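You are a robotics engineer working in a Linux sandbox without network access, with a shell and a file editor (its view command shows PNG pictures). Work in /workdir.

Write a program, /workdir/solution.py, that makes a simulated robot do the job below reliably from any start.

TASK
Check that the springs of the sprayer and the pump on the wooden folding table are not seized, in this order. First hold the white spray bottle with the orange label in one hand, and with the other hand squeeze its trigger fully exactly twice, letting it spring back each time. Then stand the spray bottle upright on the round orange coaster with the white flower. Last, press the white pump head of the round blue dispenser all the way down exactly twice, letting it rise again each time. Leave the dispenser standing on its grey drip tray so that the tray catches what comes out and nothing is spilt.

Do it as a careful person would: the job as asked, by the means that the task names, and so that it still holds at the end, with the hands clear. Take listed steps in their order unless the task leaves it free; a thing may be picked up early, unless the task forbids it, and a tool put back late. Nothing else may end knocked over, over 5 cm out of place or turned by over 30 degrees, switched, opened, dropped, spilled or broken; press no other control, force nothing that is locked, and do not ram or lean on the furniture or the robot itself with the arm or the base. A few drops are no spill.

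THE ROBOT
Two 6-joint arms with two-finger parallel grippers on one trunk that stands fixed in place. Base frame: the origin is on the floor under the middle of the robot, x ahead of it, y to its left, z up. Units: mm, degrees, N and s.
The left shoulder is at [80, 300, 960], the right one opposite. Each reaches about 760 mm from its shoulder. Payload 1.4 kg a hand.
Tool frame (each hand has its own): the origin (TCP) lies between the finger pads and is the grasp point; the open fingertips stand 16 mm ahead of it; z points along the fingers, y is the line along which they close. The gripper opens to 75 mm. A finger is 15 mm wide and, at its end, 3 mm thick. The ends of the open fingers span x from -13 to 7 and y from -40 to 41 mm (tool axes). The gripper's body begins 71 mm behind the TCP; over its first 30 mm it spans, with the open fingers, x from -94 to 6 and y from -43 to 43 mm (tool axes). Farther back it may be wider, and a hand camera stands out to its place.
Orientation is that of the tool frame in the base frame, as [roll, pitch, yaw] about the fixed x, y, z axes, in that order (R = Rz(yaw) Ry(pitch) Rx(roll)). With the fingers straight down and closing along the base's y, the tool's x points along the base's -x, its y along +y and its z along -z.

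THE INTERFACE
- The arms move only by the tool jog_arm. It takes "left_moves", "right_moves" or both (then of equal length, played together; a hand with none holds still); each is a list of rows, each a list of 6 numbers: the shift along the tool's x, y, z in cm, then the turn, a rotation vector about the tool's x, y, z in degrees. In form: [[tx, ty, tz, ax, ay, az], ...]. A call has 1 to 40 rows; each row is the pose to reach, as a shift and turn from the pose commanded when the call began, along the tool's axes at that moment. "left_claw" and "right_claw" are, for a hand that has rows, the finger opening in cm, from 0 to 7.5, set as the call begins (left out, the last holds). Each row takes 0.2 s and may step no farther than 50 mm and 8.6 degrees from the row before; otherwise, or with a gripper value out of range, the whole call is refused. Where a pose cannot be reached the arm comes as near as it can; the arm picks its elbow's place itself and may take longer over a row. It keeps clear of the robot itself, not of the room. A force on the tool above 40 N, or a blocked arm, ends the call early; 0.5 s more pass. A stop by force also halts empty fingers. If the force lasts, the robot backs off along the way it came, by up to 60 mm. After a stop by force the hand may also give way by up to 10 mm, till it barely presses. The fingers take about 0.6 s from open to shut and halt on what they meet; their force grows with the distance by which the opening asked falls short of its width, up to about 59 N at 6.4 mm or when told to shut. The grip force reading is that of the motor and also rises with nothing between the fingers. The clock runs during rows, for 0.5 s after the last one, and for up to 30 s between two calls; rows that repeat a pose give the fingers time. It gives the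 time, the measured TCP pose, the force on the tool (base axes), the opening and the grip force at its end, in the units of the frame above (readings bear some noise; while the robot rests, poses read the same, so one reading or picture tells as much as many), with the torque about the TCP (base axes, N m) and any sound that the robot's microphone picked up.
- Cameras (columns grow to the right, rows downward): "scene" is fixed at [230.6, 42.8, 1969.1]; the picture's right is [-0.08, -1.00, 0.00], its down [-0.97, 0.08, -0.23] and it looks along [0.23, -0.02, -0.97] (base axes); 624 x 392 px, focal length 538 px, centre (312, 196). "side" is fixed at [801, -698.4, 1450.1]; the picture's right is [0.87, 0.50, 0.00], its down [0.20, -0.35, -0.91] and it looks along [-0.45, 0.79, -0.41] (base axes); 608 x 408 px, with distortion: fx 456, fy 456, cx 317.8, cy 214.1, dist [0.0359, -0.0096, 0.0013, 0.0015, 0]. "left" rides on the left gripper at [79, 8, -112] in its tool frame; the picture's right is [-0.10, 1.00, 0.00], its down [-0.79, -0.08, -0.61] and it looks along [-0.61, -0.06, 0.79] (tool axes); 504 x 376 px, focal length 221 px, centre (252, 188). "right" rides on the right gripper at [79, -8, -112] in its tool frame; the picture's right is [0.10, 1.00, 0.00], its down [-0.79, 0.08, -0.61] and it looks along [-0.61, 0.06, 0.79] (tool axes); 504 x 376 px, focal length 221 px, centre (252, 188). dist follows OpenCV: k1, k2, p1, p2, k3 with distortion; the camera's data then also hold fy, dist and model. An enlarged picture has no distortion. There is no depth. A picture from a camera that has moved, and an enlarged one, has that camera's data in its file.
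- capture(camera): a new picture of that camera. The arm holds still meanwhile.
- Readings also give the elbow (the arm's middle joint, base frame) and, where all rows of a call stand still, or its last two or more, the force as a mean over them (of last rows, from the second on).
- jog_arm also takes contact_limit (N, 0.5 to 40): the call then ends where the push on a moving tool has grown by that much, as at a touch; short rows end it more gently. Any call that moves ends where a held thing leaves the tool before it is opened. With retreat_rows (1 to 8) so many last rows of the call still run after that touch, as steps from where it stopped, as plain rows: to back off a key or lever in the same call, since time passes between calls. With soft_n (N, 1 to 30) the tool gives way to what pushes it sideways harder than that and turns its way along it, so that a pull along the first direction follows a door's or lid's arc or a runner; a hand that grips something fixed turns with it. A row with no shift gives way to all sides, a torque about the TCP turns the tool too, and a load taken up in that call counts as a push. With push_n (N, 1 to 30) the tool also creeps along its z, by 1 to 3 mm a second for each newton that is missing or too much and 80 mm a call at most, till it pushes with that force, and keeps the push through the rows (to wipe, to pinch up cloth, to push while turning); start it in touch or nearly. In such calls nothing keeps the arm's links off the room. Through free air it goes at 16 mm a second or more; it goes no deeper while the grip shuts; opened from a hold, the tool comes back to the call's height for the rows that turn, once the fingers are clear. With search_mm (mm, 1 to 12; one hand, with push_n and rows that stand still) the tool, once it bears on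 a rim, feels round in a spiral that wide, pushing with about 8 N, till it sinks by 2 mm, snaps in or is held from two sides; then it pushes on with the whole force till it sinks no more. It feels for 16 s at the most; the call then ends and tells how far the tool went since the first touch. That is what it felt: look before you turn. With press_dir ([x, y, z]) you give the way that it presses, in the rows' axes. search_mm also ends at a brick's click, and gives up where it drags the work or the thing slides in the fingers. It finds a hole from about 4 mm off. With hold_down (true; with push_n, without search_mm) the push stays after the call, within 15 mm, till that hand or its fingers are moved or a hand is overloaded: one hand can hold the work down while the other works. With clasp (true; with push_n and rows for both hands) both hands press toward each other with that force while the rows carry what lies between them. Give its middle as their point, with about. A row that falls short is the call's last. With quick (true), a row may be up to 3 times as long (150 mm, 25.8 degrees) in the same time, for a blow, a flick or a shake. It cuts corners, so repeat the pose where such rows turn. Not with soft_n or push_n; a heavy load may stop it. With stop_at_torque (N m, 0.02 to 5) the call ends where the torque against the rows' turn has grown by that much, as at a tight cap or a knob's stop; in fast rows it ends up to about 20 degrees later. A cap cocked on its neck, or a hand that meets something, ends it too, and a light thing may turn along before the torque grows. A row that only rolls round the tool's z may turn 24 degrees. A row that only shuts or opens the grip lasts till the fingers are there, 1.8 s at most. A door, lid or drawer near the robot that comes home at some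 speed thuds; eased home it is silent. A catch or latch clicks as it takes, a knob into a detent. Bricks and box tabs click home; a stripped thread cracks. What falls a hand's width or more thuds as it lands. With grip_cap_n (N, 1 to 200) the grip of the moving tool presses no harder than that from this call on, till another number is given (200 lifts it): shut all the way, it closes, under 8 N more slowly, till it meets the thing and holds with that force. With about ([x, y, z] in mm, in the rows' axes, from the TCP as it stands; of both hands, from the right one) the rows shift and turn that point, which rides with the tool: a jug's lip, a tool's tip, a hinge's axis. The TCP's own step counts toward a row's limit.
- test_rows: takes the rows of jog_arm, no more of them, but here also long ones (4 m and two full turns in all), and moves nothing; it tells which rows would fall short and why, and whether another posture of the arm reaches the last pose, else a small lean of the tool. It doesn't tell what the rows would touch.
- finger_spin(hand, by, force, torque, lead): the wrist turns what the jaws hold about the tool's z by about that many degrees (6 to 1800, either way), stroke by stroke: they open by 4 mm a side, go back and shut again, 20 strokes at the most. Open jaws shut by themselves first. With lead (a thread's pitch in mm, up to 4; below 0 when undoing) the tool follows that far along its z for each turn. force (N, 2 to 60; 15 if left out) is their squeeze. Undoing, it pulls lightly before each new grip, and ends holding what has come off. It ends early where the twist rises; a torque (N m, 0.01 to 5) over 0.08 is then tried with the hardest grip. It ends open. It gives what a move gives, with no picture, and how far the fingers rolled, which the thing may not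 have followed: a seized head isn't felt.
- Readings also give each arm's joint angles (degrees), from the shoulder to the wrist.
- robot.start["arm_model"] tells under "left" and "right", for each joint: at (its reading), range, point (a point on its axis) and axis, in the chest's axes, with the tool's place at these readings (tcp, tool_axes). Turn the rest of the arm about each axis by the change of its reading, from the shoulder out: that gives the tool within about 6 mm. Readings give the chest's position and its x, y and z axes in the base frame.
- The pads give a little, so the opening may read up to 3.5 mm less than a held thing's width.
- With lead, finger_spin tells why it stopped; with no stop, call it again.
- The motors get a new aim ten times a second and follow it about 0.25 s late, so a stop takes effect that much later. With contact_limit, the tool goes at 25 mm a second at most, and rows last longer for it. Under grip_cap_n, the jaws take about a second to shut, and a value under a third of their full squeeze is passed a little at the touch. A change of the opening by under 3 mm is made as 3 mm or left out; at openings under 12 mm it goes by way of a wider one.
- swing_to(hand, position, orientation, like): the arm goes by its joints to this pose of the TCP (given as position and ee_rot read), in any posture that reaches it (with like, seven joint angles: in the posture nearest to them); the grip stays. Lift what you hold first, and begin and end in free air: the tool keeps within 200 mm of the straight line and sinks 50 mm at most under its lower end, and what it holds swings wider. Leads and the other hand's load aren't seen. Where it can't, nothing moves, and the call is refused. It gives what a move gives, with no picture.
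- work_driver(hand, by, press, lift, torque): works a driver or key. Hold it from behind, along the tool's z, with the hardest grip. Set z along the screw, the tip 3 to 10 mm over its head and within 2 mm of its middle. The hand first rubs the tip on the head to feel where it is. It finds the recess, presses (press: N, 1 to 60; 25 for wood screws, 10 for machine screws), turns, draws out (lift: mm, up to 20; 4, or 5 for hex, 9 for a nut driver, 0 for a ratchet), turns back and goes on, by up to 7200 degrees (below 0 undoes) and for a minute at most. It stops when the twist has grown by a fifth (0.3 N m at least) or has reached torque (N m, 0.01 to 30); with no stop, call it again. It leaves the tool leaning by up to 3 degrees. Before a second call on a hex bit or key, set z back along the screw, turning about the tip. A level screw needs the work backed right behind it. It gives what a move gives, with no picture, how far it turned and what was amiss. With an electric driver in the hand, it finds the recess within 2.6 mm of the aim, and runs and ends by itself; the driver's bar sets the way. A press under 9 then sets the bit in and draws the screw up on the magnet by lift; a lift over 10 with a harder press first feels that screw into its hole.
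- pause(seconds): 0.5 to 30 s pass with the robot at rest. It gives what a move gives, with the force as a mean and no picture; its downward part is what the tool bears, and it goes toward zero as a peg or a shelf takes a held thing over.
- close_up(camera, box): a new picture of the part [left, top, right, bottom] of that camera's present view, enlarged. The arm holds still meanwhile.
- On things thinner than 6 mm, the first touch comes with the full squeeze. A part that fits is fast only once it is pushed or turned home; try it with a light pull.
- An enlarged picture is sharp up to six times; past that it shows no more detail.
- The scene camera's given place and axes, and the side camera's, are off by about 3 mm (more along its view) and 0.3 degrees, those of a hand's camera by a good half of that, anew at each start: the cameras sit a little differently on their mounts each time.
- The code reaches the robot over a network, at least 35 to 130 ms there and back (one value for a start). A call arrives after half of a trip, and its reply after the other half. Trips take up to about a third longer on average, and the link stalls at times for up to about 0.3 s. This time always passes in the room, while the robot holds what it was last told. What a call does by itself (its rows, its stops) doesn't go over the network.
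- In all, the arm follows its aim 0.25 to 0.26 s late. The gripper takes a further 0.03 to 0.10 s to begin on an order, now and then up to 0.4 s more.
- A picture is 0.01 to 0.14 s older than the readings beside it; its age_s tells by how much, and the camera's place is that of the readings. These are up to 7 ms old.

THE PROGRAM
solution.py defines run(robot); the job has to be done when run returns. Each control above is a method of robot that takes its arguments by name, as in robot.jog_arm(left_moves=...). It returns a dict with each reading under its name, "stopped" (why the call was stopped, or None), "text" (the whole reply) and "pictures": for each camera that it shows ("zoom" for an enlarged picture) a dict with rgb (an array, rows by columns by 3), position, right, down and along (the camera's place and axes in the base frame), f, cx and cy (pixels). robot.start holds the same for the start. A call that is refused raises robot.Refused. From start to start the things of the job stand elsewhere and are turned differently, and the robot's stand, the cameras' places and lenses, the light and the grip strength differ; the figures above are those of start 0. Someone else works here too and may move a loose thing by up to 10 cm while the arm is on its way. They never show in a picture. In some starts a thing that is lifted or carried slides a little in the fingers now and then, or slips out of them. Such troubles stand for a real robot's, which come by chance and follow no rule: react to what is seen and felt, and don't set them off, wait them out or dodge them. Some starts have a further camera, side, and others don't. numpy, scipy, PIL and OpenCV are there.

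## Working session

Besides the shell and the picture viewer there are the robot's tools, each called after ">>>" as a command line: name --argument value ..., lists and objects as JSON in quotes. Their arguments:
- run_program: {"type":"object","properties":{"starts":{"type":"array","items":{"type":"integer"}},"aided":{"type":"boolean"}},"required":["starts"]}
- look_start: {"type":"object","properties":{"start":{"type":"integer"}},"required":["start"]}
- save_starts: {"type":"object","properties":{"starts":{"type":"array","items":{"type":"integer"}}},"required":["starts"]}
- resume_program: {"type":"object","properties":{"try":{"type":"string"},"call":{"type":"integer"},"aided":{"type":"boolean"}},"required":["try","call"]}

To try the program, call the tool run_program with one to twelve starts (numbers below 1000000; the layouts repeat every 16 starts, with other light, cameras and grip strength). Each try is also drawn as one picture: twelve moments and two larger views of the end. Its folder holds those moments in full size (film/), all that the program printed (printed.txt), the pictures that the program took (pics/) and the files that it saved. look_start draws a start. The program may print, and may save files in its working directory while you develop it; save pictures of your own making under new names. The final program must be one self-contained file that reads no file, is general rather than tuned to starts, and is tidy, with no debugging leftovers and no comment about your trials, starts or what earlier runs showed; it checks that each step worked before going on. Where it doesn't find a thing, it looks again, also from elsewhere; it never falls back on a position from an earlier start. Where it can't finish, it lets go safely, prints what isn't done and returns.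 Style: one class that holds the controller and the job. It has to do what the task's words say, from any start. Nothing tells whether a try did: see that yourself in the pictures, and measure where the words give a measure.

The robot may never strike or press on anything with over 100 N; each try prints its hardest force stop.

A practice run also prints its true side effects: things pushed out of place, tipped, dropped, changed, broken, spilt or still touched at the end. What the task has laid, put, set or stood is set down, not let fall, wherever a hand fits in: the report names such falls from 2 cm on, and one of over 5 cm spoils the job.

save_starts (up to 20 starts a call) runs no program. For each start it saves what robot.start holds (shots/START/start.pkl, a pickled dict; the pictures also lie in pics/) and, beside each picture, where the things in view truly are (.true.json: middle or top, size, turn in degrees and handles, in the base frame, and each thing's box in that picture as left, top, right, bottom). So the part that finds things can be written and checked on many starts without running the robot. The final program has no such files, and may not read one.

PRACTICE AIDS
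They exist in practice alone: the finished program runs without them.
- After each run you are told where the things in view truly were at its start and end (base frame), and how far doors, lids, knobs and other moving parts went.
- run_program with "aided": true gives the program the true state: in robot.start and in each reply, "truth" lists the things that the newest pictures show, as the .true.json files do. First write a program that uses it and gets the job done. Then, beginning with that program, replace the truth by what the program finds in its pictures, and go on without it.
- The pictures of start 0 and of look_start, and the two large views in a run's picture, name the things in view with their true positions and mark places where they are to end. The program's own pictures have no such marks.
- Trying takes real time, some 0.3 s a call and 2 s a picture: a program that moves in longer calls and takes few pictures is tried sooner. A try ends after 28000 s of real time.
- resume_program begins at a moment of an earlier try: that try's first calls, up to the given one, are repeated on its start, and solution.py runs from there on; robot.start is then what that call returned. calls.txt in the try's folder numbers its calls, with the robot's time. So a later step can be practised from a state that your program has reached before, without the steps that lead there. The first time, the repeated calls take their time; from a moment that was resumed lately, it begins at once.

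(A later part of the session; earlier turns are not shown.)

View /workdir/pics/m0.png

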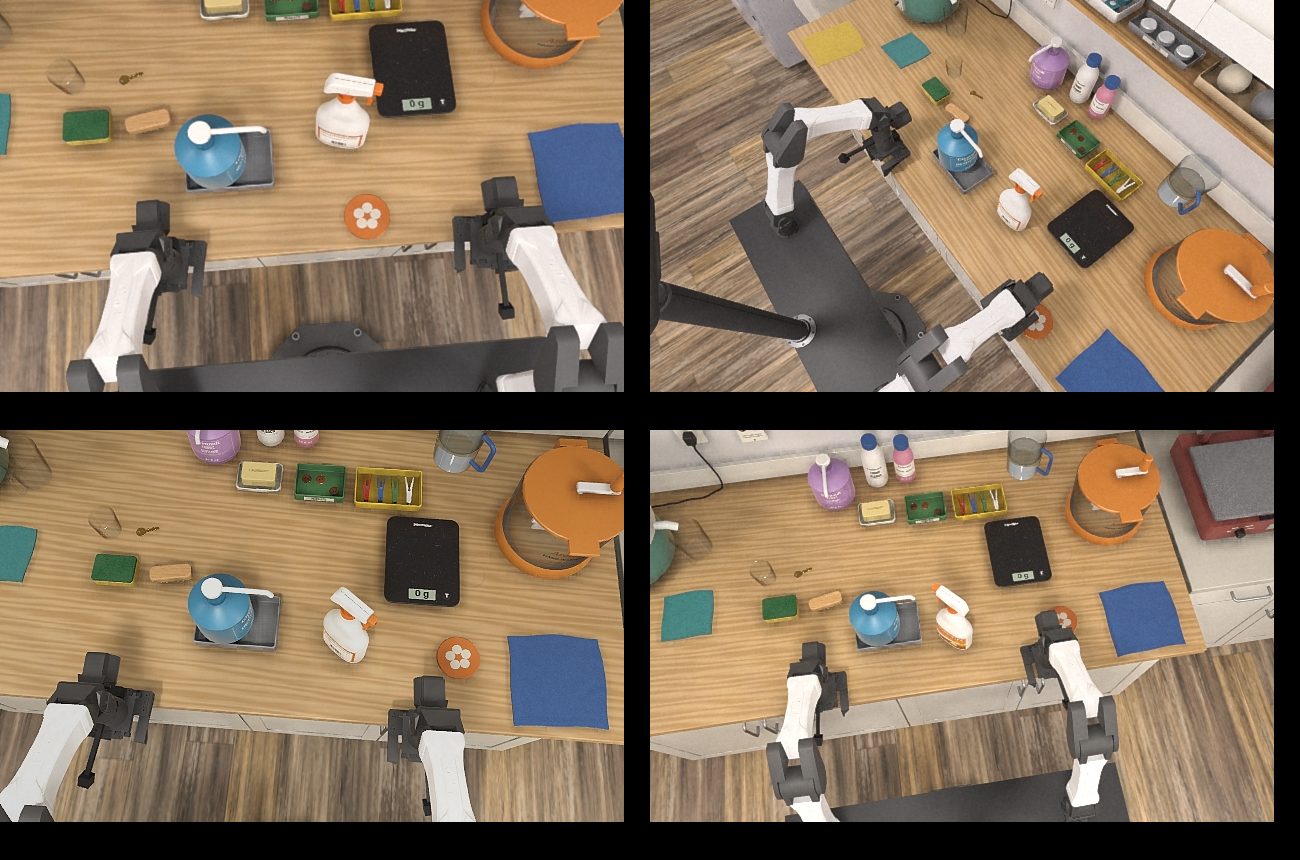

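View /workdir/pics/m1.png

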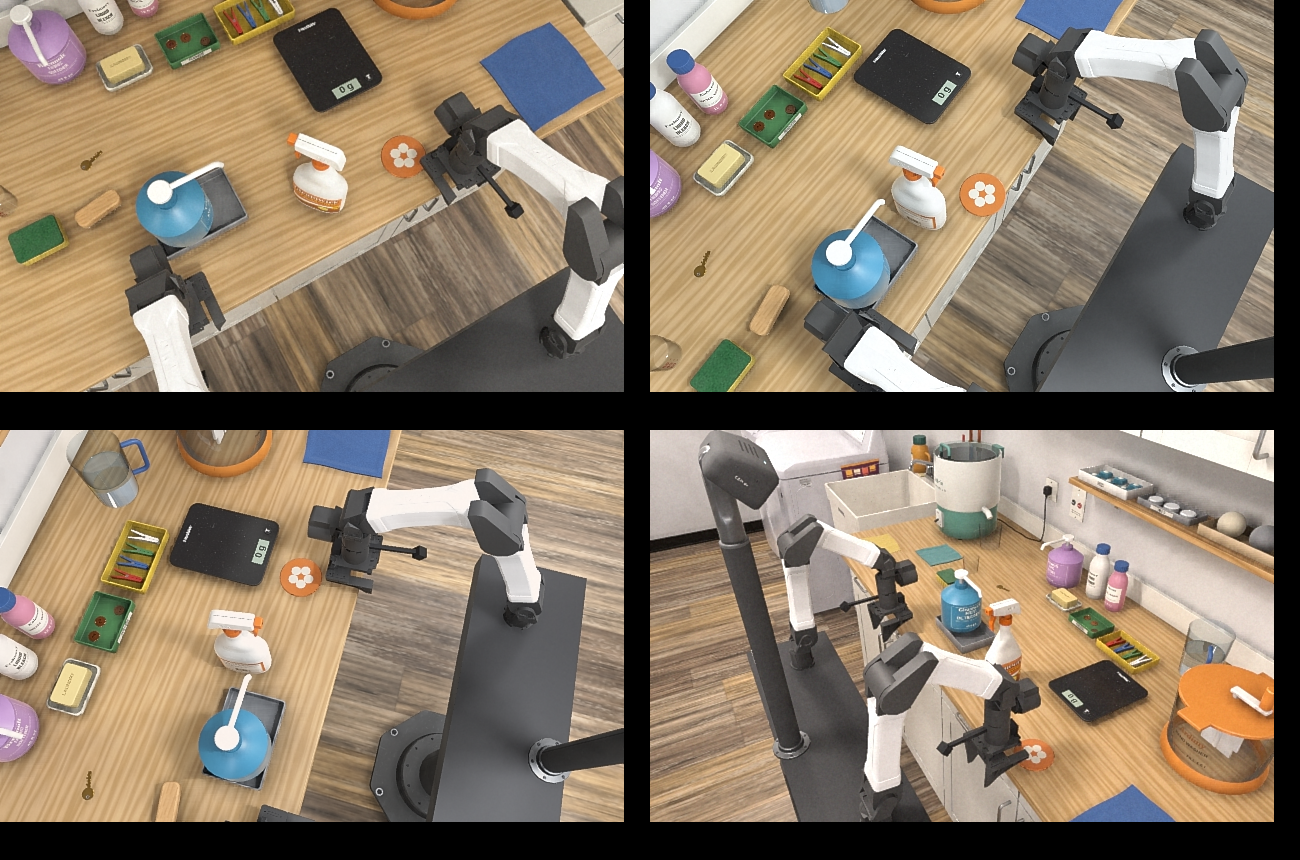

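View /workdir/pics/m2.png

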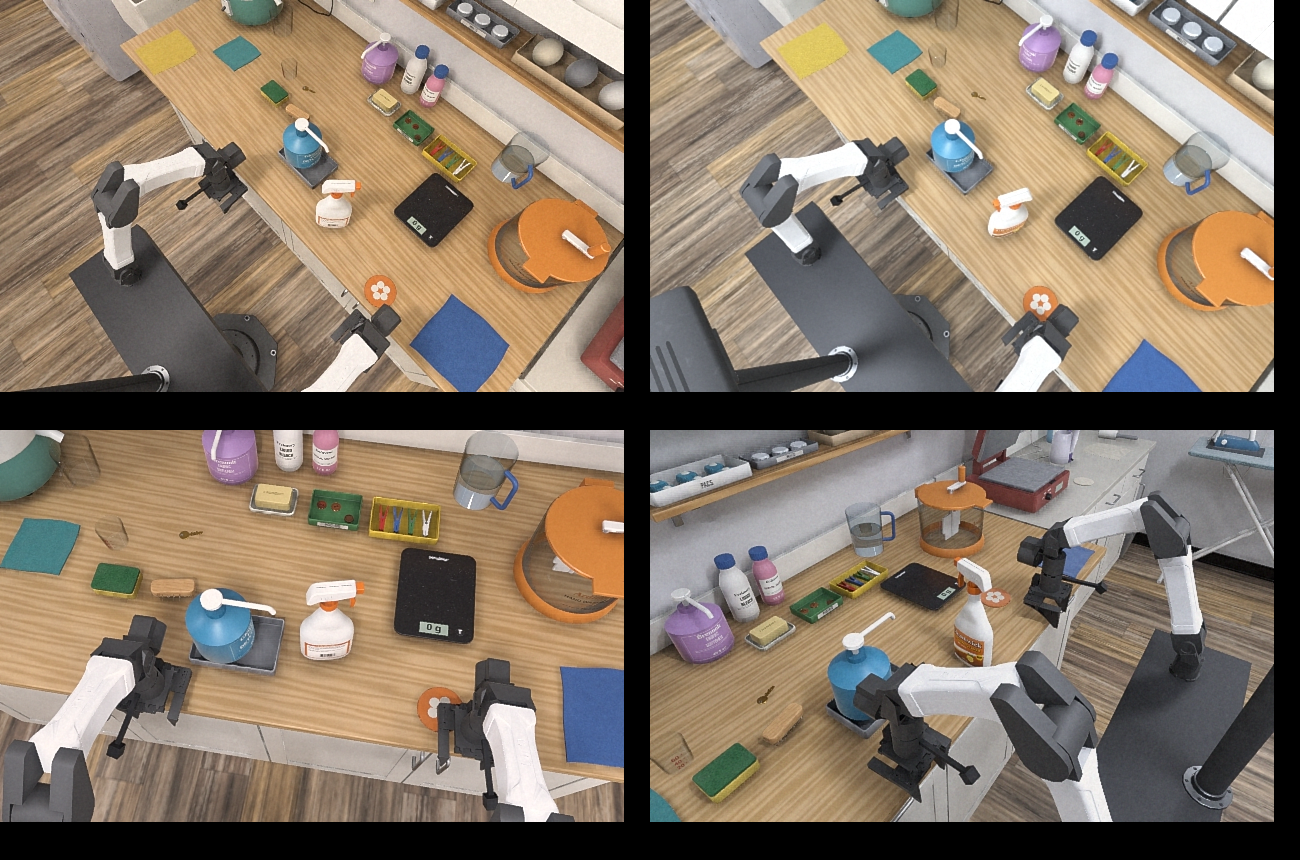

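View /workdir/pics/m3.png

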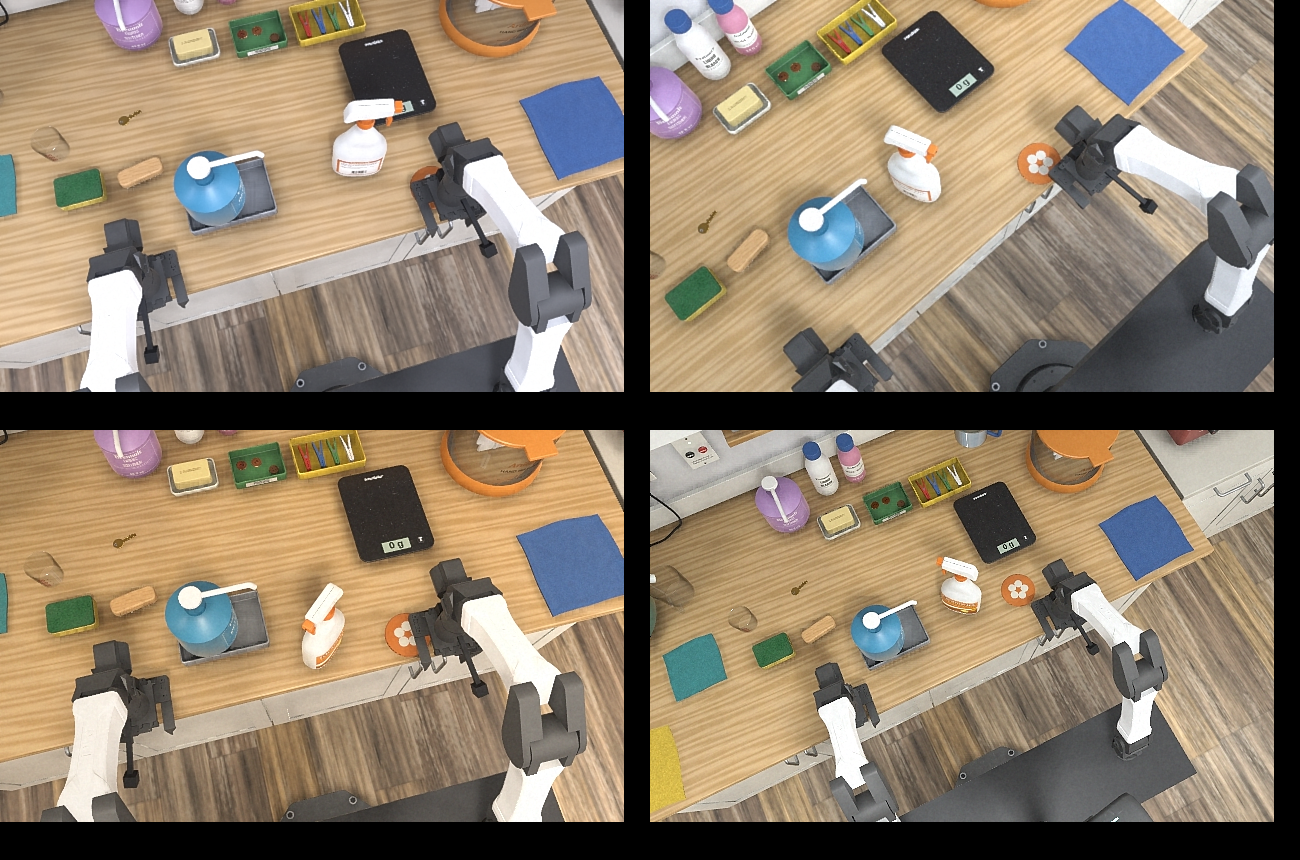

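```bash
cd /workdir; cat > solution.py <<'E'
import numpy as np, pickle
def proj(p,X):
    d=np.array(X)-p['position']; z=d@p['along']
    return np.array([p['cx']+p['f']*(d@p['right'])/z,p['cy']+p['f']*(d@p['down'])/z]),z
def run(robot):
    s=robot.start
    T={t['name']:t for t in s['truth']}
    print(s['truth'])
    b=np.array(T['stain spray']['centre']); d=np.array(T['detergent dispenser']['centre'])
    for cam in ('scene','side'):
        p=s['pictures'][cam]
        for X,r in ((b,170),(b+[0,0,90],80),(d+[0,-20,10],140),(np.array(s['left_position'])+[0,0,80],170)):
            c,z=proj(p,X); h=r*p['f']/z
            try:
                o=robot.close_up(camera=cam,box=[int(c[0]-h),int(c[1]-h),int(c[0]+h),int(c[1]+h)])
                print({k:(v if k!='rgb' else v.shape) for k,v in o['pictures']['zoom'].items()}, list(o), o['text'])
            except robot.Refused as e: print('refused',e)
    o=robot.jog_arm(left_moves=[[0,0,-4*k,0,0,0] for k in range(1,5)],right_moves=[[0,0,-4*k,0,0,0] for k in range(1,5)])
    print(o['text'],list(o),list(o['pictures']))
    o=robot.test_rows(left_moves=[[0,0,-4*k,0,0,0] for k in range(1,5)])
    print(o)
    o=robot.pause(seconds=1); print(o['text'])
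    o=robot.capture(camera='left'); print(o['text'])
E
```

```text
(no output)
```

>>> run_program --starts '[0,11]' --aided true

```text
start 0: the program ran to its end; ended at 3 s after 12 calls; force stops 0; side effects: none; picture: runs/002_start0/film.png
truly, at the start (base frame, mm): stain spray middle [613.0, -52.0, 1015.0], turned 73.0 degrees; stain spray trigger middle [602.0, -87.0, 1105.0], turned to -0.0 degrees (shut 0.0, open 20.0); orange felt coaster with transfer middle [433.0, -88.0, 882.0], turned -79.0 degrees; detergent pump middle [570.0, 189.0, 1076.0], slid to -0.0 (shut 0.0, open 18.0); odds and ends tray middle [570.0, 187.0, 895.0], turned 90.0 degrees; detergent dispenser middle [570.0, 212.0, 980.0], turned 0.0 degrees; blue washcloth middle [493.0, -552.0, 883.0], its own corners [[386.0, -455.0, 883.0], [394.0, -653.0, 883.0], [593.0, -645.0, 884.0], [585.0, -448.0, 884.0]], 100% lying open; stain kit drawer middle [597.0, 410.0, 750.0], slid to 0.0 (shut 0.0, open 336.0); kitchen scale tare button middle [664.0, -273.0, 899.0], slid to -0.0 (shut 0.0, open 2.0); spare pacs drawer middle [597.0, -470.0, 750.0], slid to 0.0 (shut 0.0, open 336.0); stain brush middle [670.0, 352.0, 897.0], turned -80.0 degrees; sponge middle [670.0, 482.0, 896.0]; sock drawer middle [597.0, -30.0, 750.0], slid to -0.0 (shut 0.0, open 336.0)
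truly, at the end (base frame, mm): stain spray middle [613.0, -52.0, 1015.0], turned 73.0 degrees; stain spray trigger middle [602.0, -87.0, 1105.0], turned to -0.0 degrees (shut 0.0, open 20.0); orange felt coaster with transfer middle [433.0, -88.0, 882.0], turned -79.0 degrees; detergent pump middle [570.0, 189.0, 1076.0], slid to -0.0 (shut 0.0, open 18.0); detergent dispenser middle [570.0, 212.0, 980.0], turned 0.0 degrees; odds and ends tray middle [570.0, 187.0, 895.0], turned 90.0 degrees; blue washcloth middle [493.0, -552.0, 883.0], its own corners [[386.0, -455.0, 883.0], [394.0, -653.0, 883.0], [593.0, -645.0, 884.0], [585.0, -448.0, 884.0]], 100% lying open; stain brush middle [670.0, 352.0, 897.0], turned -80.0 degrees; kitchen scale tare button middle [664.0, -273.0, 899.0], slid to -0.0 (shut 0.0, open 2.0); stain kit drawer middle [597.0, 410.0, 750.0], slid to 0.0 (shut 0.0, open 336.0); sponge middle [670.0, 482.0, 896.0]; spare pacs drawer middle [597.0, -470.0, 750.0], slid to 0.0 (shut 0.0, open 336.0)
truly, parts that move: stain spray trigger turns from 0 (shut) to 20 (open) degrees: -0 at the start, -0 to -0 on the way, -0 at the end; detergent pump slides from 0 (shut) to 18 (open) mm: -0 at the start, -0 to -0 on the way, -0 at the end; stain kit drawer slides from 0 (shut) to 336 (open) mm: 0 at the start, 0 to 0 on the way, 0 at the end; kitchen scale tare button slides from 0 (shut) to 2 (open) mm: -0 at the start, -0 to -0 on the way, -0 at the end; spare pacs drawer slides from 0 (shut) to 336 (open) mm: 0 at the start, 0 to 0 on the way, 0 at the end; sock drawer slides from 0 (shut) to 336 (open) mm: -0 at the start, -0 to -0 on the way, -0 at the end
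9.0, 'tilt': 0, 'foot_top_z': [880.0, 885.0]}, {'name': 'detergent pump', 'centre': [570.0, 189.0, 1076.0], 'handles': [[570.0, 212.0, 1085.0]], 'moves': 'slides', 'axis': [0.0, 0.0, -1.0], 'now': -0.0, 'shut_open': [0.0, 18.0]}, {'name': 'detergent dispenser', 'centre': [570.0, 212.0, 980.0], 'size': [124.0, 124.0, 140.0], 'yaw': 0.0, 'tilt': 0, 'foot_top_z': [910.0, 1050.0]}, {'name': 'odds and ends tray', 'centre': [570.0, 187.0, 895.0], 'size': [180.0, 120.0, 30.0], 'yaw': 90.0, 'tilt': 0, 'foot_top_z': [880.0, 910.0]}, {'name': 'blue washcloth', 'centre': [493.0, -552.0, 883.0], 'corners': [[585.0, -448.0, 884.0], [386.0, -455.0, 883.0], [394.0, -653.0, 883.0], [593.0, -645.0, 884.0]], 'top_z': 885.0, 'own_corners': [[386.0, -455.0, 883.0], [394.0, -653.0, 883.0], [593.0, -645.0, 884.0], [585.0, -448.0, 884.0]], 'lies_open': 1.0}, {'name': 'stain brush', 'centre': [670.0, 352.0, 897.0], 'size': [95.0, 36.0, 34.0], 'yaw': -80.0, 'tilt': 0, 'foot_top_z': [880.0, 914.0]}, {'name': 'kitchen scale tare button', 'centre': [664.0, -273.0, 899.0], 'handles': [[664.0, -273.0, 901.0]], 'moves': 'slides', 'axis': [0.0, 0.0, -1.0], 'now': -0.0, 'shut_open': [0.0, 2.0]}, {'name': 'stain kit drawer', 'centre': [597.0, 410.0, 750.0], 'handles': [[397.0, 410.0, 767.0]], 'moves': 'slides', 'axis': [-1.0, 0.0, 0.0], 'now': 0.0, 'shut_open': [0.0, 336.0]}, {'name': 'sponge', 'centre': [670.0, 482.0, 896.0], 'corners': [[700.0, 527.0, 883.0], [640.0, 527.0, 883.0], [640.0, 437.0, 909.0], [700.0, 437.0, 883.0]], 'top_z': 912.0}, {'name': 'spare pacs drawer', 'centre': [597.0, -470.0, 750.0], 'handles': [[397.0, -470.0, 767.0]], 'moves': 'slides', 'axis': [-1.0, 0.0, 0.0], 'now': 0.0, 'shut_open': [0.0, 336.0]}], 'pictures': {}}
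time: 3.4
left_position: [311.6, 302.4, 1034.8]
left_ee_rot: [179.5, 1.9, -179.8]
left_force: [-2.7, -1.1, -3.4]
left_mean force: [-2.67, 0.09, -2.63]
left_moment: [-0.01, -0.16, 0.04]
left_gripper_width: 75.1
left_finger_force: 0.0
left_joint angles: [-0.2, 4.6, 0.0, 87.0, 86.5, 90.5, 0.0]
left_elbow: [101.0, 300.0, 1222.9]
right_position: [304.2, -301.5, 1034.5]
right_ee_rot: [179.5, 0.6, -179.9]
right_force: [-3.8, 1.2, -2.5]
right_mean force: [-3.12, 0.76, -2.39]
right_moment: [0.0, -0.03, -0.02]
right_gripper_width: 75.1
right_finger_force: 0.1
right_joint angles: [-0.6, 4.1, 0.0, 87.8, 87.5, 89.5, -0.7]
right_elbow: [99.0, -300.0, 1223.0]
chest position: [0.1, -0.0, 959.9]
chest axes: [[1.0, 0.0, 0.0], [0.0, 1.0, 0.0], [0.0, 0.0, 1.0]]
taken

start 11: the program ran to its end; ended at 4 s after 12 calls; force stops 0; side effects: none; picture: runs/002_start11/film.png
truly, at the start (base frame, mm): stain spray middle [514.0, -21.0, 1015.0], turned 170.0 degrees; stain spray trigger middle [551.0, -28.0, 1105.0], turned to -0.0 degrees (shut 0.0, open 20.0); orange felt coaster with transfer middle [596.0, -272.0, 882.0], turned -86.0 degrees; detergent pump middle [620.0, 217.0, 1076.0], slid to -0.0 (shut 0.0, open 18.0); odds and ends tray middle [620.0, 215.0, 895.0], turned 90.0 degrees; detergent dispenser middle [620.0, 240.0, 980.0], turned 0.0 degrees; stain kit drawer middle [647.0, 360.0, 750.0], slid to 0.0 (shut 0.0, open 336.0); kitchen scale tare button middle [714.0, -245.0, 899.0], slid to -0.0 (shut 0.0, open 2.0); stain brush middle [720.0, 380.0, 897.0], turned -80.0 degrees; blue washcloth middle [543.0, -602.0, 883.0], its own corners [[436.0, -505.0, 883.0], [444.0, -703.0, 883.0], [643.0, -695.0, 884.0], [635.0, -498.0, 884.0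]], 100% lying open; sock drawer middle [647.0, -80.0, 750.0], slid to -0.0 (shut 0.0, open 336.0); spare pacs drawer middle [647.0, -520.0, 750.0], slid to 0.0 (shut 0.0, open 336.0); sponge middle [720.0, 510.0, 896.0]; kitchen scale middle [800.0, -190.0, 889.0], turned -90.0 degrees; brass door key middle [835.0, 345.0, 881.0], turned -70.0 degrees
truly, at the end (base frame, mm): stain spray middle [514.0, -21.0, 1015.0], turned 170.0 degrees; stain spray trigger middle [551.0, -28.0, 1105.0], turned to -0.0 degrees (shut 0.0, open 20.0); orange felt coaster with transfer middle [596.0, -272.0, 882.0], turned -86.0 degrees; detergent pump middle [620.0, 217.0, 1076.0], slid to -0.0 (shut 0.0, open 18.0); detergent dispenser middle [620.0, 240.0, 980.0], turned 0.0 degrees; odds and ends tray middle [620.0, 215.0, 895.0], turned 90.0 degrees; kitchen scale tare button middle [714.0, -245.0, 899.0], slid to -0.0 (shut 0.0, open 2.0); stain brush middle [720.0, 380.0, 897.0], turned -80.0 degrees; blue washcloth middle [543.0, -602.0, 883.0], its own corners [[436.0, -505.0, 883.0], [444.0, -703.0, 883.0], [643.0, -695.0, 884.0], [635.0, -498.0, 884.0]], 100% lying open; stain kit drawer middle [647.0, 360.0, 750.0], slid to 0.0 (shut 0.0, open 336.0); sponge middle [720.0, 510.0, 896.0]; sock drawer middle [647.0, -80.0, 750.0], slid to -0.0 (shut 0.0, open 336.0); spare pacs drawer middle [647.0, -520.0, 750.0], slid to 0.0 (shut 0.0, open 336.0); kitchen scale middle [800.0, -190.0, 889.0], turned -90.0 degrees
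truly, parts that move: stain spray trigger turns from 0 (shut) to 20 (open) degrees: -0 at the start, -0 to -0 on the way, -0 at the end; detergent pump slides from 0 (shut) to 18 (open) mm: -0 at the start, -0 to -0 on the way, -0 at the end; stain kit drawer slides from 0 (shut) to 336 (open) mm: 0 at the start, 0 to 0 on the way, 0 at the end; kitchen scale tare button slides from 0 (shut) to 2 (open) mm: -0 at the start, -0 to -0 on the way, -0 at the end; sock drawer slides from 0 (shut) to 336 (open) mm: -0 at the start, -0 to -0 on the way, -0 at the end; spare pacs drawer slides from 0 (shut) to 336 (open) mm: 0 at the start, 0 to 0 on the way, 0 at the end
: 0.0, 'tilt': 0, 'foot_top_z': [910.0, 1050.0]}, {'name': 'odds and ends tray', 'centre': [620.0, 215.0, 895.0], 'size': [180.0, 120.0, 30.0], 'yaw': 90.0, 'tilt': 0, 'foot_top_z': [880.0, 910.0]}, {'name': 'kitchen scale tare button', 'centre': [714.0, -245.0, 899.0], 'handles': [[714.0, -245.0, 901.0]], 'moves': 'slides', 'axis': [0.0, 0.0, -1.0], 'now': -0.0, 'shut_open': [0.0, 2.0]}, {'name': 'stain brush', 'centre': [720.0, 380.0, 897.0], 'size': [95.0, 36.0, 34.0], 'yaw': -80.0, 'tilt': 0, 'foot_top_z': [880.0, 914.0]}, {'name': 'blue washcloth', 'centre': [543.0, -602.0, 883.0], 'corners': [[635.0, -498.0, 884.0], [436.0, -505.0, 883.0], [444.0, -703.0, 883.0], [643.0, -695.0, 884.0]], 'top_z': 885.0, 'own_corners': [[436.0, -505.0, 883.0], [444.0, -703.0, 883.0], [643.0, -695.0, 884.0], [635.0, -498.0, 884.0]], 'lies_open': 1.0}, {'name': 'stain kit drawer', 'centre': [647.0, 360.0, 750.0], 'handles': [[447.0, 360.0, 767.0]], 'moves': 'slides', 'axis': [-1.0, 0.0, 0.0], 'now': 0.0, 'shut_open': [0.0, 336.0]}, {'name': 'sponge', 'centre': [720.0, 510.0, 896.0], 'corners': [[750.0, 555.0, 883.0], [690.0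, 555.0, 883.0], [690.0, 465.0, 909.0], [750.0, 465.0, 883.0]], 'top_z': 912.0}, {'name': 'sock drawer', 'centre': [647.0, -80.0, 750.0], 'handles': [[447.0, -80.0, 767.0]], 'moves': 'slides', 'axis': [-1.0, 0.0, 0.0], 'now': -0.0, 'shut_open': [0.0, 336.0]}, {'name': 'spare pacs drawer', 'centre': [647.0, -520.0, 750.0], 'handles': [[447.0, -520.0, 767.0]], 'moves': 'slides', 'axis': [-1.0, 0.0, 0.0], 'now': 0.0, 'shut_open': [0.0, 336.0]}, {'name': 'kitchen scale', 'centre': [800.0, -190.0, 889.0], 'size': [170.0, 220.0, 18.0], 'yaw': -90.0, 'tilt': 0, 'foot_top_z': [880.0, 898.0]}], 'pictures': {}}
time: 4.2
left_position: [396.0, 303.9, 1006.6]
left_ee_rot: [179.9, -0.4, -179.9]
left_force: [-3.1, -0.1, -2.2]
left_mean force: [-2.45, -0.28, -1.99]
left_moment: [0.01, 0.0, 0.0]
left_gripper_width: 75.1
left_finger_force: 0.1
left_joint angles: [-0.6, 25.7, 0.0, 67.0, 87.8, 90.1, -0.4]
left_elbow: [194.0, 301.1, 1197.8]
right_position: [396.9, -298.7, 1007.9]
right_ee_rot: [-179.5, -0.1, -179.2]
right_force: [-2.3, -0.3, -3.0]
right_mean force: [-2.98, -0.06, -2.34]
right_moment: [0.01, -0.02, 0.03]
right_gripper_width: 75.1
right_finger_force: 0.1
right_joint angles: [0.5, 25.6, 0.0, 66.7, 87.8, 90.5, -0.3]
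right_elbow: [193.8, -299.1, 1197.9]
chest position: [-0.2, -0.0, 960.0]
chest axes: [[1.0, 0.0, 0.0], [0.0, 1.0, 0.0], [0.0, 0.0, 1.0]]
taken
```

```bash
cd /workdir; ls -R runs/002_start0 | head -70; cat runs/002_start0/calls.txt; cut -c1-600 runs/002_start0/printed.txt | grep -v -E "^(left|right|chest)" | head -60; python3 - <<'E'
import glob
from PIL import Image
for s in (0,11):
    fs=sorted(glob.glob(f'/workdir/runs/002_start{s}/pics/*zoom*.png'))
    ims=[Image.open(f) for f in fs]; print([i.size for i in ims])
    W=Image.new('RGB',(4*420,840))
    for i,m in enumerate(ims): W.paste(m.resize((420,420)),((i%4)*420,(i//4)*420))
    W.save(f'/workdir/pics/z{s}.png')
E
```

```text
runs/002_start0:
calls.txt
film
film.png
pics
printed.txt
solution.py

runs/002_start0/film:
00_0s.png
01_0s.png
02_0s.png
03_0s.png
04_0s.png
05_0s.png
06_3s.png
07_3s.png
08_3s.png
09_3s.png
10_3s.png
11_3s.png

runs/002_start0/pics:
000_left.json
000_left.png
000_right.json
000_right.png
000_scene.json
000_scene.png
000_side.json
000_side.png
001_zoom.json
001_zoom.png
002_zoom.json
002_zoom.png
003_zoom.json
003_zoom.png
004_zoom.json
004_zoom.png
005_zoom.json
005_zoom.png
006_zoom.json
006_zoom.png
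007_zoom.json
007_zoom.png
008_zoom.json
008_zoom.png
012_left.json
012_left.png
1 0.1 s close_up
2 0.1 s close_up
3 0.2 s close_up
4 0.2 s close_up
5 0.3 s close_up
6 0.3 s close_up
7 0.4 s close_up
8 0.4 s close_up
9 1.8 s jog_arm
10 1.8 s test_rows
11 3.4 s pause
12 3.4 s capture
[{'name': 'stain spray', 'centre': [613.0, -52.0, 1015.0], 'size': [111.0, 58.0, 270.0], 'yaw': 73.0, 'tilt': 0, 'foot_top_z': [880.0, 1150.0]}, {'name': 'stain spray trigger', 'centre': [602.0, -87.0, 1105.0], 'handles': [[600.0, -94.0, 1100.0]], 'moves': 'turns', 'axis': [0.96, -0.29, 0.0], 'pivot': [604.0, -83.0, 1128.0], 'now': -0.0, 'shut_open': [0.0, 20.0]}, {'name': 'orange felt coaster with transfer', 'centre': [433.0, -88.0, 882.0], 'size': [96.0, 96.0, 5.0], 'yaw': -79.0, 'tilt': 0, 'foot_top_z': [880.0, 885.0]}, {'name': 'detergent pump', 'centre': [570.0, 189.0, 1076.0], 'handles':
{'position': array([ 230.6,   42.8, 1969.1]), 'right': array([-0.0813, -0.9967,  0.    ]), 'down': array([-0.9709,  0.0792, -0.2259]), 'along': array([ 0.2251, -0.0184, -0.9742]), 'f': 1172.7, 'cx': 240.1, 'cy': 385.5, 'age_s': 0.052, 'rgb': (392, 624, 3)} ['stopped', 'text', '2.18 times; it has an f, cx and cy of its own', 'truth', 'pictures'] 2.18 times; it has an f, cx and cy of its own
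{'position': array([ 230.6,   42.8, 1969.1]), 'right': array([-0.0813, -0.9967,  0.    ]), 'down': array([-0.9709,  0.0792, -0.2259]), 'along': array([ 0.2251, -0.0184, -0.9742]), 'f': 2294.5, 'cx': 156.5, 'cy': 651.9, 'age_s': 0.035, 'rgb': (392, 624, 3)} ['stopped', 'text', '4.26 times; it has an f, cx and cy of its own', 'truth', 'pictures'] 4.26 times; it has an f, cx and cy of its own
{'position': array([ 230.6,   42.8, 1969.1]), 'right': array([-0.0813, -0.9967,  0.    ]), 'down': array([-0.9709,  0.0792, -0.2259]), 'along': array([ 0.2251, -0.0184, -0.9742]), 'f': 1445.9, 'cx': 561.7, 'cy': 332.9, 'age_s': 0.052, 'rgb': (392, 624, 3)} ['stopped', 'text', '2.69 times; it has an f, cx and cy of its own', 'truth', 'pictures'] 2.69 times; it has an f, cx and cy of its own
{'position': array([ 230.6,   42.8, 1969.1]), 'right': array([-0.0813, -0.9967,  0.    ]), 'down': array([-0.9709,  0.0792, -0.2259]), 'along': array([ 0.2251, -0.0184, -0.9742]), 'f': 1141.0, 'cx': 619.2, 'cy': 0.0, 'age_s': 0.036, 'rgb': (392, 624, 3)} ['stopped', 'text', '2.12 times; it has an f, cx and cy of its own', 'truth', 'pictures'] 2.12 times; it has an f, cx and cy of its own
{'position': array([ 801. , -698.4, 1450.1]), 'right': array([0.8684, 0.4959, 0.    ]), 'down': array([ 0.201 , -0.352 , -0.9142]), 'along': array([-0.4533,  0.7939, -0.4053]), 'f': 934.6, 'cx': 116.5, 'cy': 47.3, 'age_s': 0.036, 'rgb': (410, 608, 3)} ['stopped', 'text', '2.05 times; it has an f, cx and cy of its own', 'truth', 'pictures'] 2.05 times; it has an f, cx and cy of its own
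{'position': array([ 801. , -698.4, 1450.1]), 'right': array([0.8684, 0.4959, 0.    ]), 'down': array([ 0.201 , -0.352 , -0.9142]), 'along': array([-0.4533,  0.7939, -0.4053]), 'f': 1890.4, 'cx': -95.1, 'cy': 79.0, 'age_s': 0.053, 'rgb': (410, 608, 3)} ['stopped', 'text', '4.15 times; it has an f, cx and cy of its own', 'truth', 'pictures'] 4.15 times; it has an f, cx and cy of its own
{'position': array([ 801. , -698.4, 1450.1]), 'right': array([0.8684, 0.4959, 0.    ]), 'down': array([ 0.201 , -0.352 , -0.9142]), 'along': array([-0.4533,  0.7939, -0.4053]), 'f': 1462.2, 'cx': -44.2, 'cy': 118.9, 'age_s': 0.037, 'rgb': (410, 608, 3)} ['stopped', 'text', '3.21 times; it has an f, cx and cy of its own', 'truth', 'pictures'] 3.21 times; it has an f, cx and cy of its own
{'position': array([ 801. , -698.4, 1450.1]), 'right': array([0.8684, 0.4959, 0.    ]), 'down': array([ 0.201 , -0.352 , -0.9142]), 'along': array([-0.4533,  0.7939, -0.4053]), 'f': 1459.4, 'cx': 223.6, 'cy': 217.9, 'age_s': 0.031, 'rgb': (410, 608, 3)} ['stopped', 'text', '3.20 times; it has an f, cx and cy of its own', 'truth', 'pictures'] 3.20 times; it has an f, cx and cy of its own
time: 1.8
{'stopped': None, 'text': 'left hand would fall short: row 1, 2, 3, 4 (row 1: joint 4 at its end (1 is at the shoulder); short by 40.0 mm and 0.0 degrees; no clear posture reaches the last pose from here)', 'left hand would fall short': 'row 1, 2, 3, 4 (row 1: joint 4 at its end (1 is at the shoulder); short by 40.0 mm and 0.0 degrees; no clear posture reaches the last pose from here)', 'truth': [{'name': 'stain spray', 'centre': [613.0, -52.0, 1015.0], 'size': [111.0, 58.0, 270.0], 'yaw': 73.0, 'tilt': 0, 'foot_top_z': [880.0, 1150.0]}, {'name': 'stain spray trigger', 'centre': [602.0, -87.0,
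time: 3.4
taken
[(624, 392), (624, 392), (624, 392), (624, 392), (608, 410), (608, 410), (608, 410), (608, 410)]
[(624, 392), (624, 392), (624, 392), (608, 410)]
```

View /workdir/pics/z0.png

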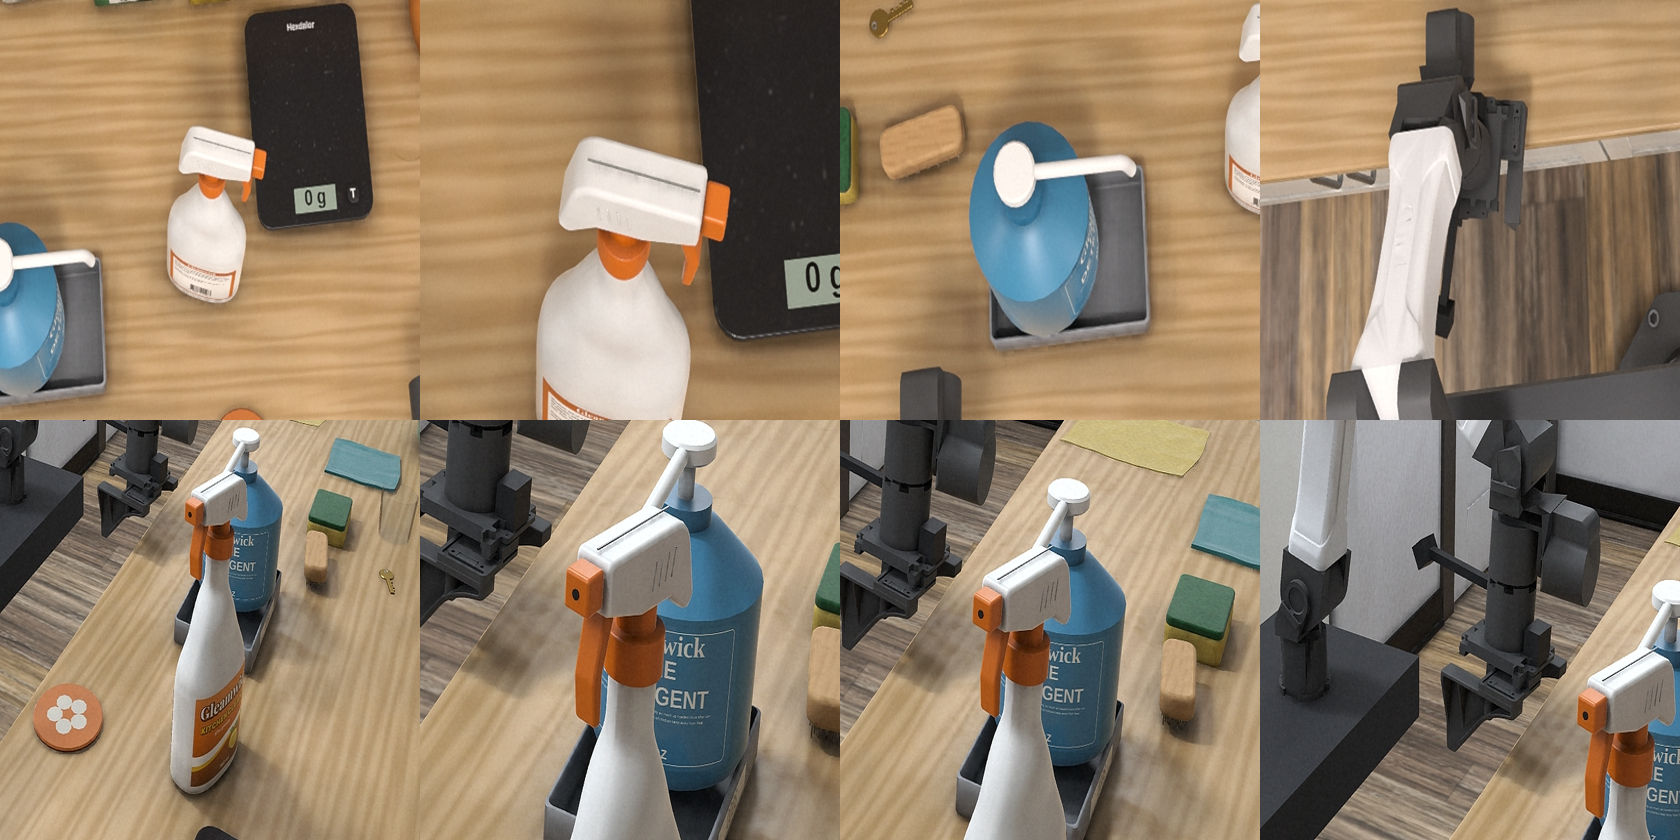

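View /workdir/pics/z11.png

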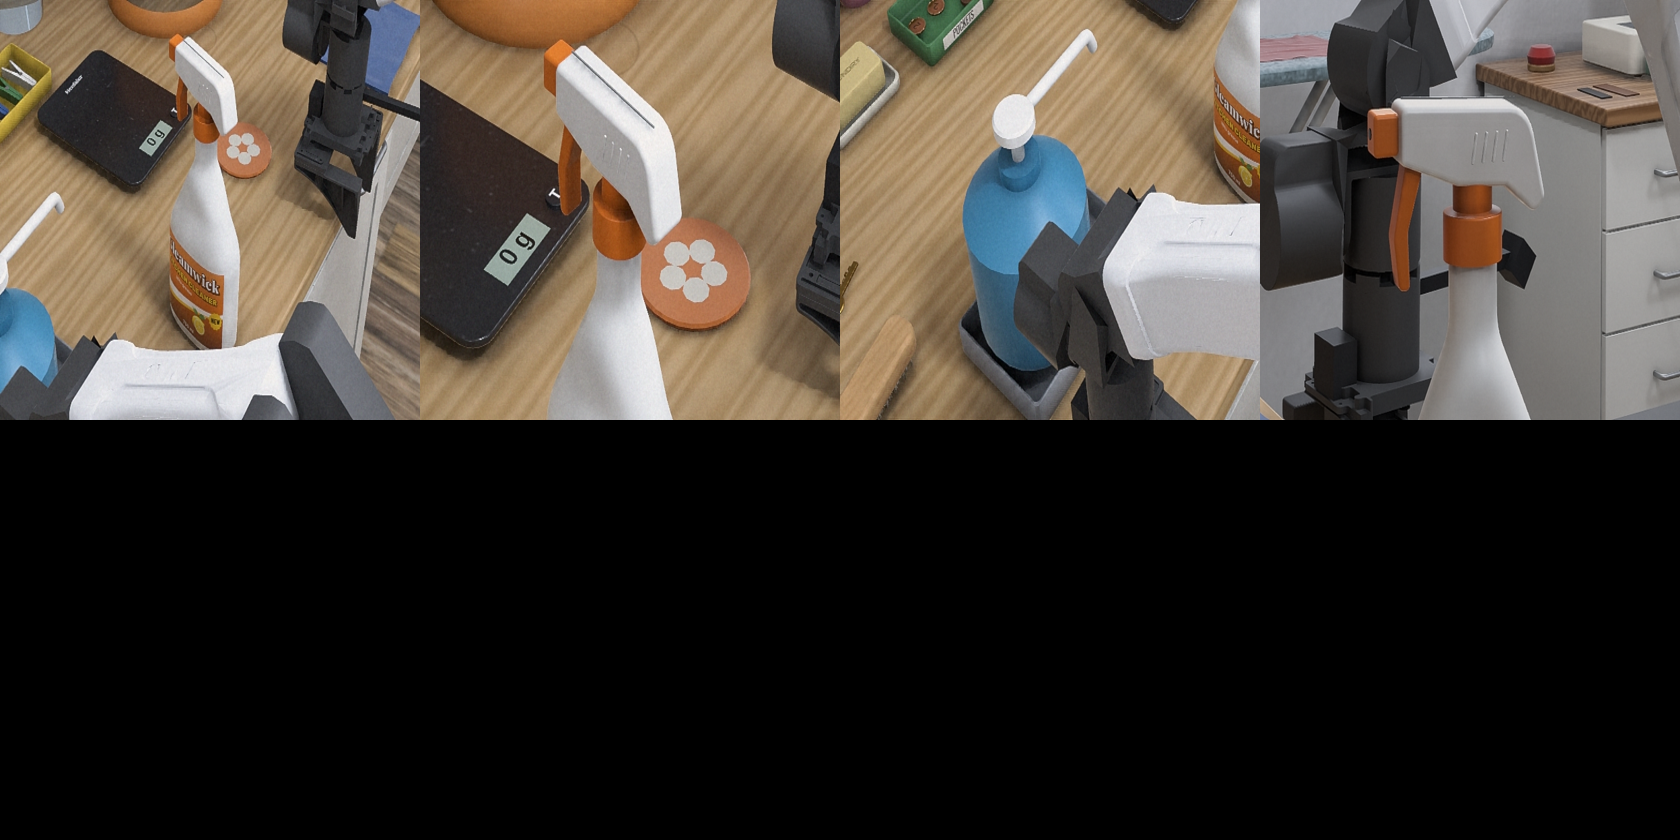

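View /workdir/runs/002_start0/film.png

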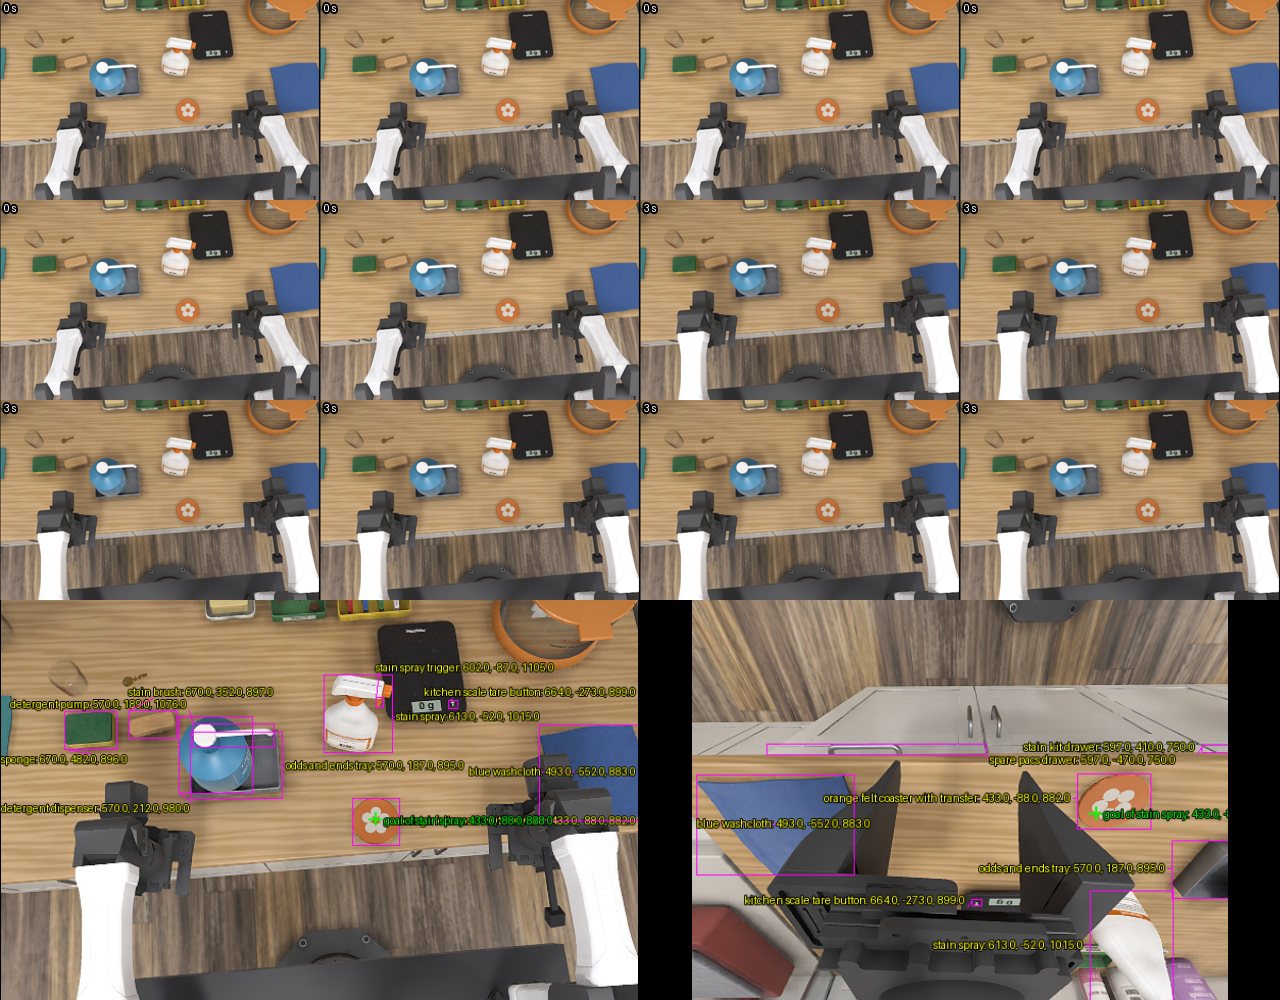

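```bash
cd /workdir; ls runs/002_start11/pics; cat runs/002_start11/calls.txt; grep refused runs/002_start11/printed.txt; cat runs/002_start11/pics/00[4-8]_zoom.json; python3 - <<'E'
import pickle,numpy as np
from PIL import Image
ims=[Image.fromarray(pickle.load(open(f'/workdir/shots/{s}/start.pkl','rb'))['pictures']['side']['rgb']) for s in range(16)]
W=Image.new('RGB',(4*456,4*306))
for i in range(16): W.paste(ims[i].resize((456,306)),((i%4)*456,(i//4)*306))
W.save(f'/workdir/pics/sides.png')
E
```

```text
000_left.json
000_left.png
000_right.json
000_right.png
000_scene.json
000_scene.png
000_side.json
000_side.png
001_zoom.json
001_zoom.png
002_zoom.json
002_zoom.png
003_zoom.json
003_zoom.png
004_zoom.json
004_zoom.png
008_left.json
008_left.png
1 0.1 s close_up
2 0.2 s close_up
3 0.4 s close_up
4 0.8 s close_up
5 2.5 s jog_arm
6 2.6 s test_rows
7 4.2 s pause
8 4.4 s capture
refused 424 is not a number from 0 to 392
refused 430 is not a number from 0 to 408
refused 542 is not a number from 0 to 408
refused 628 is not a number from 0 to 608
{"position": [912.6, 703.9, 1275.0], "right": [-0.8343, 0.5513, 0.0], "down": [0.056, 0.0847, -0.9948], "along": [-0.5484, -0.83, -0.1016], "f": 2155.8, "cx": 479.9, "cy": -11.9, "age_s": 0.113}
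```

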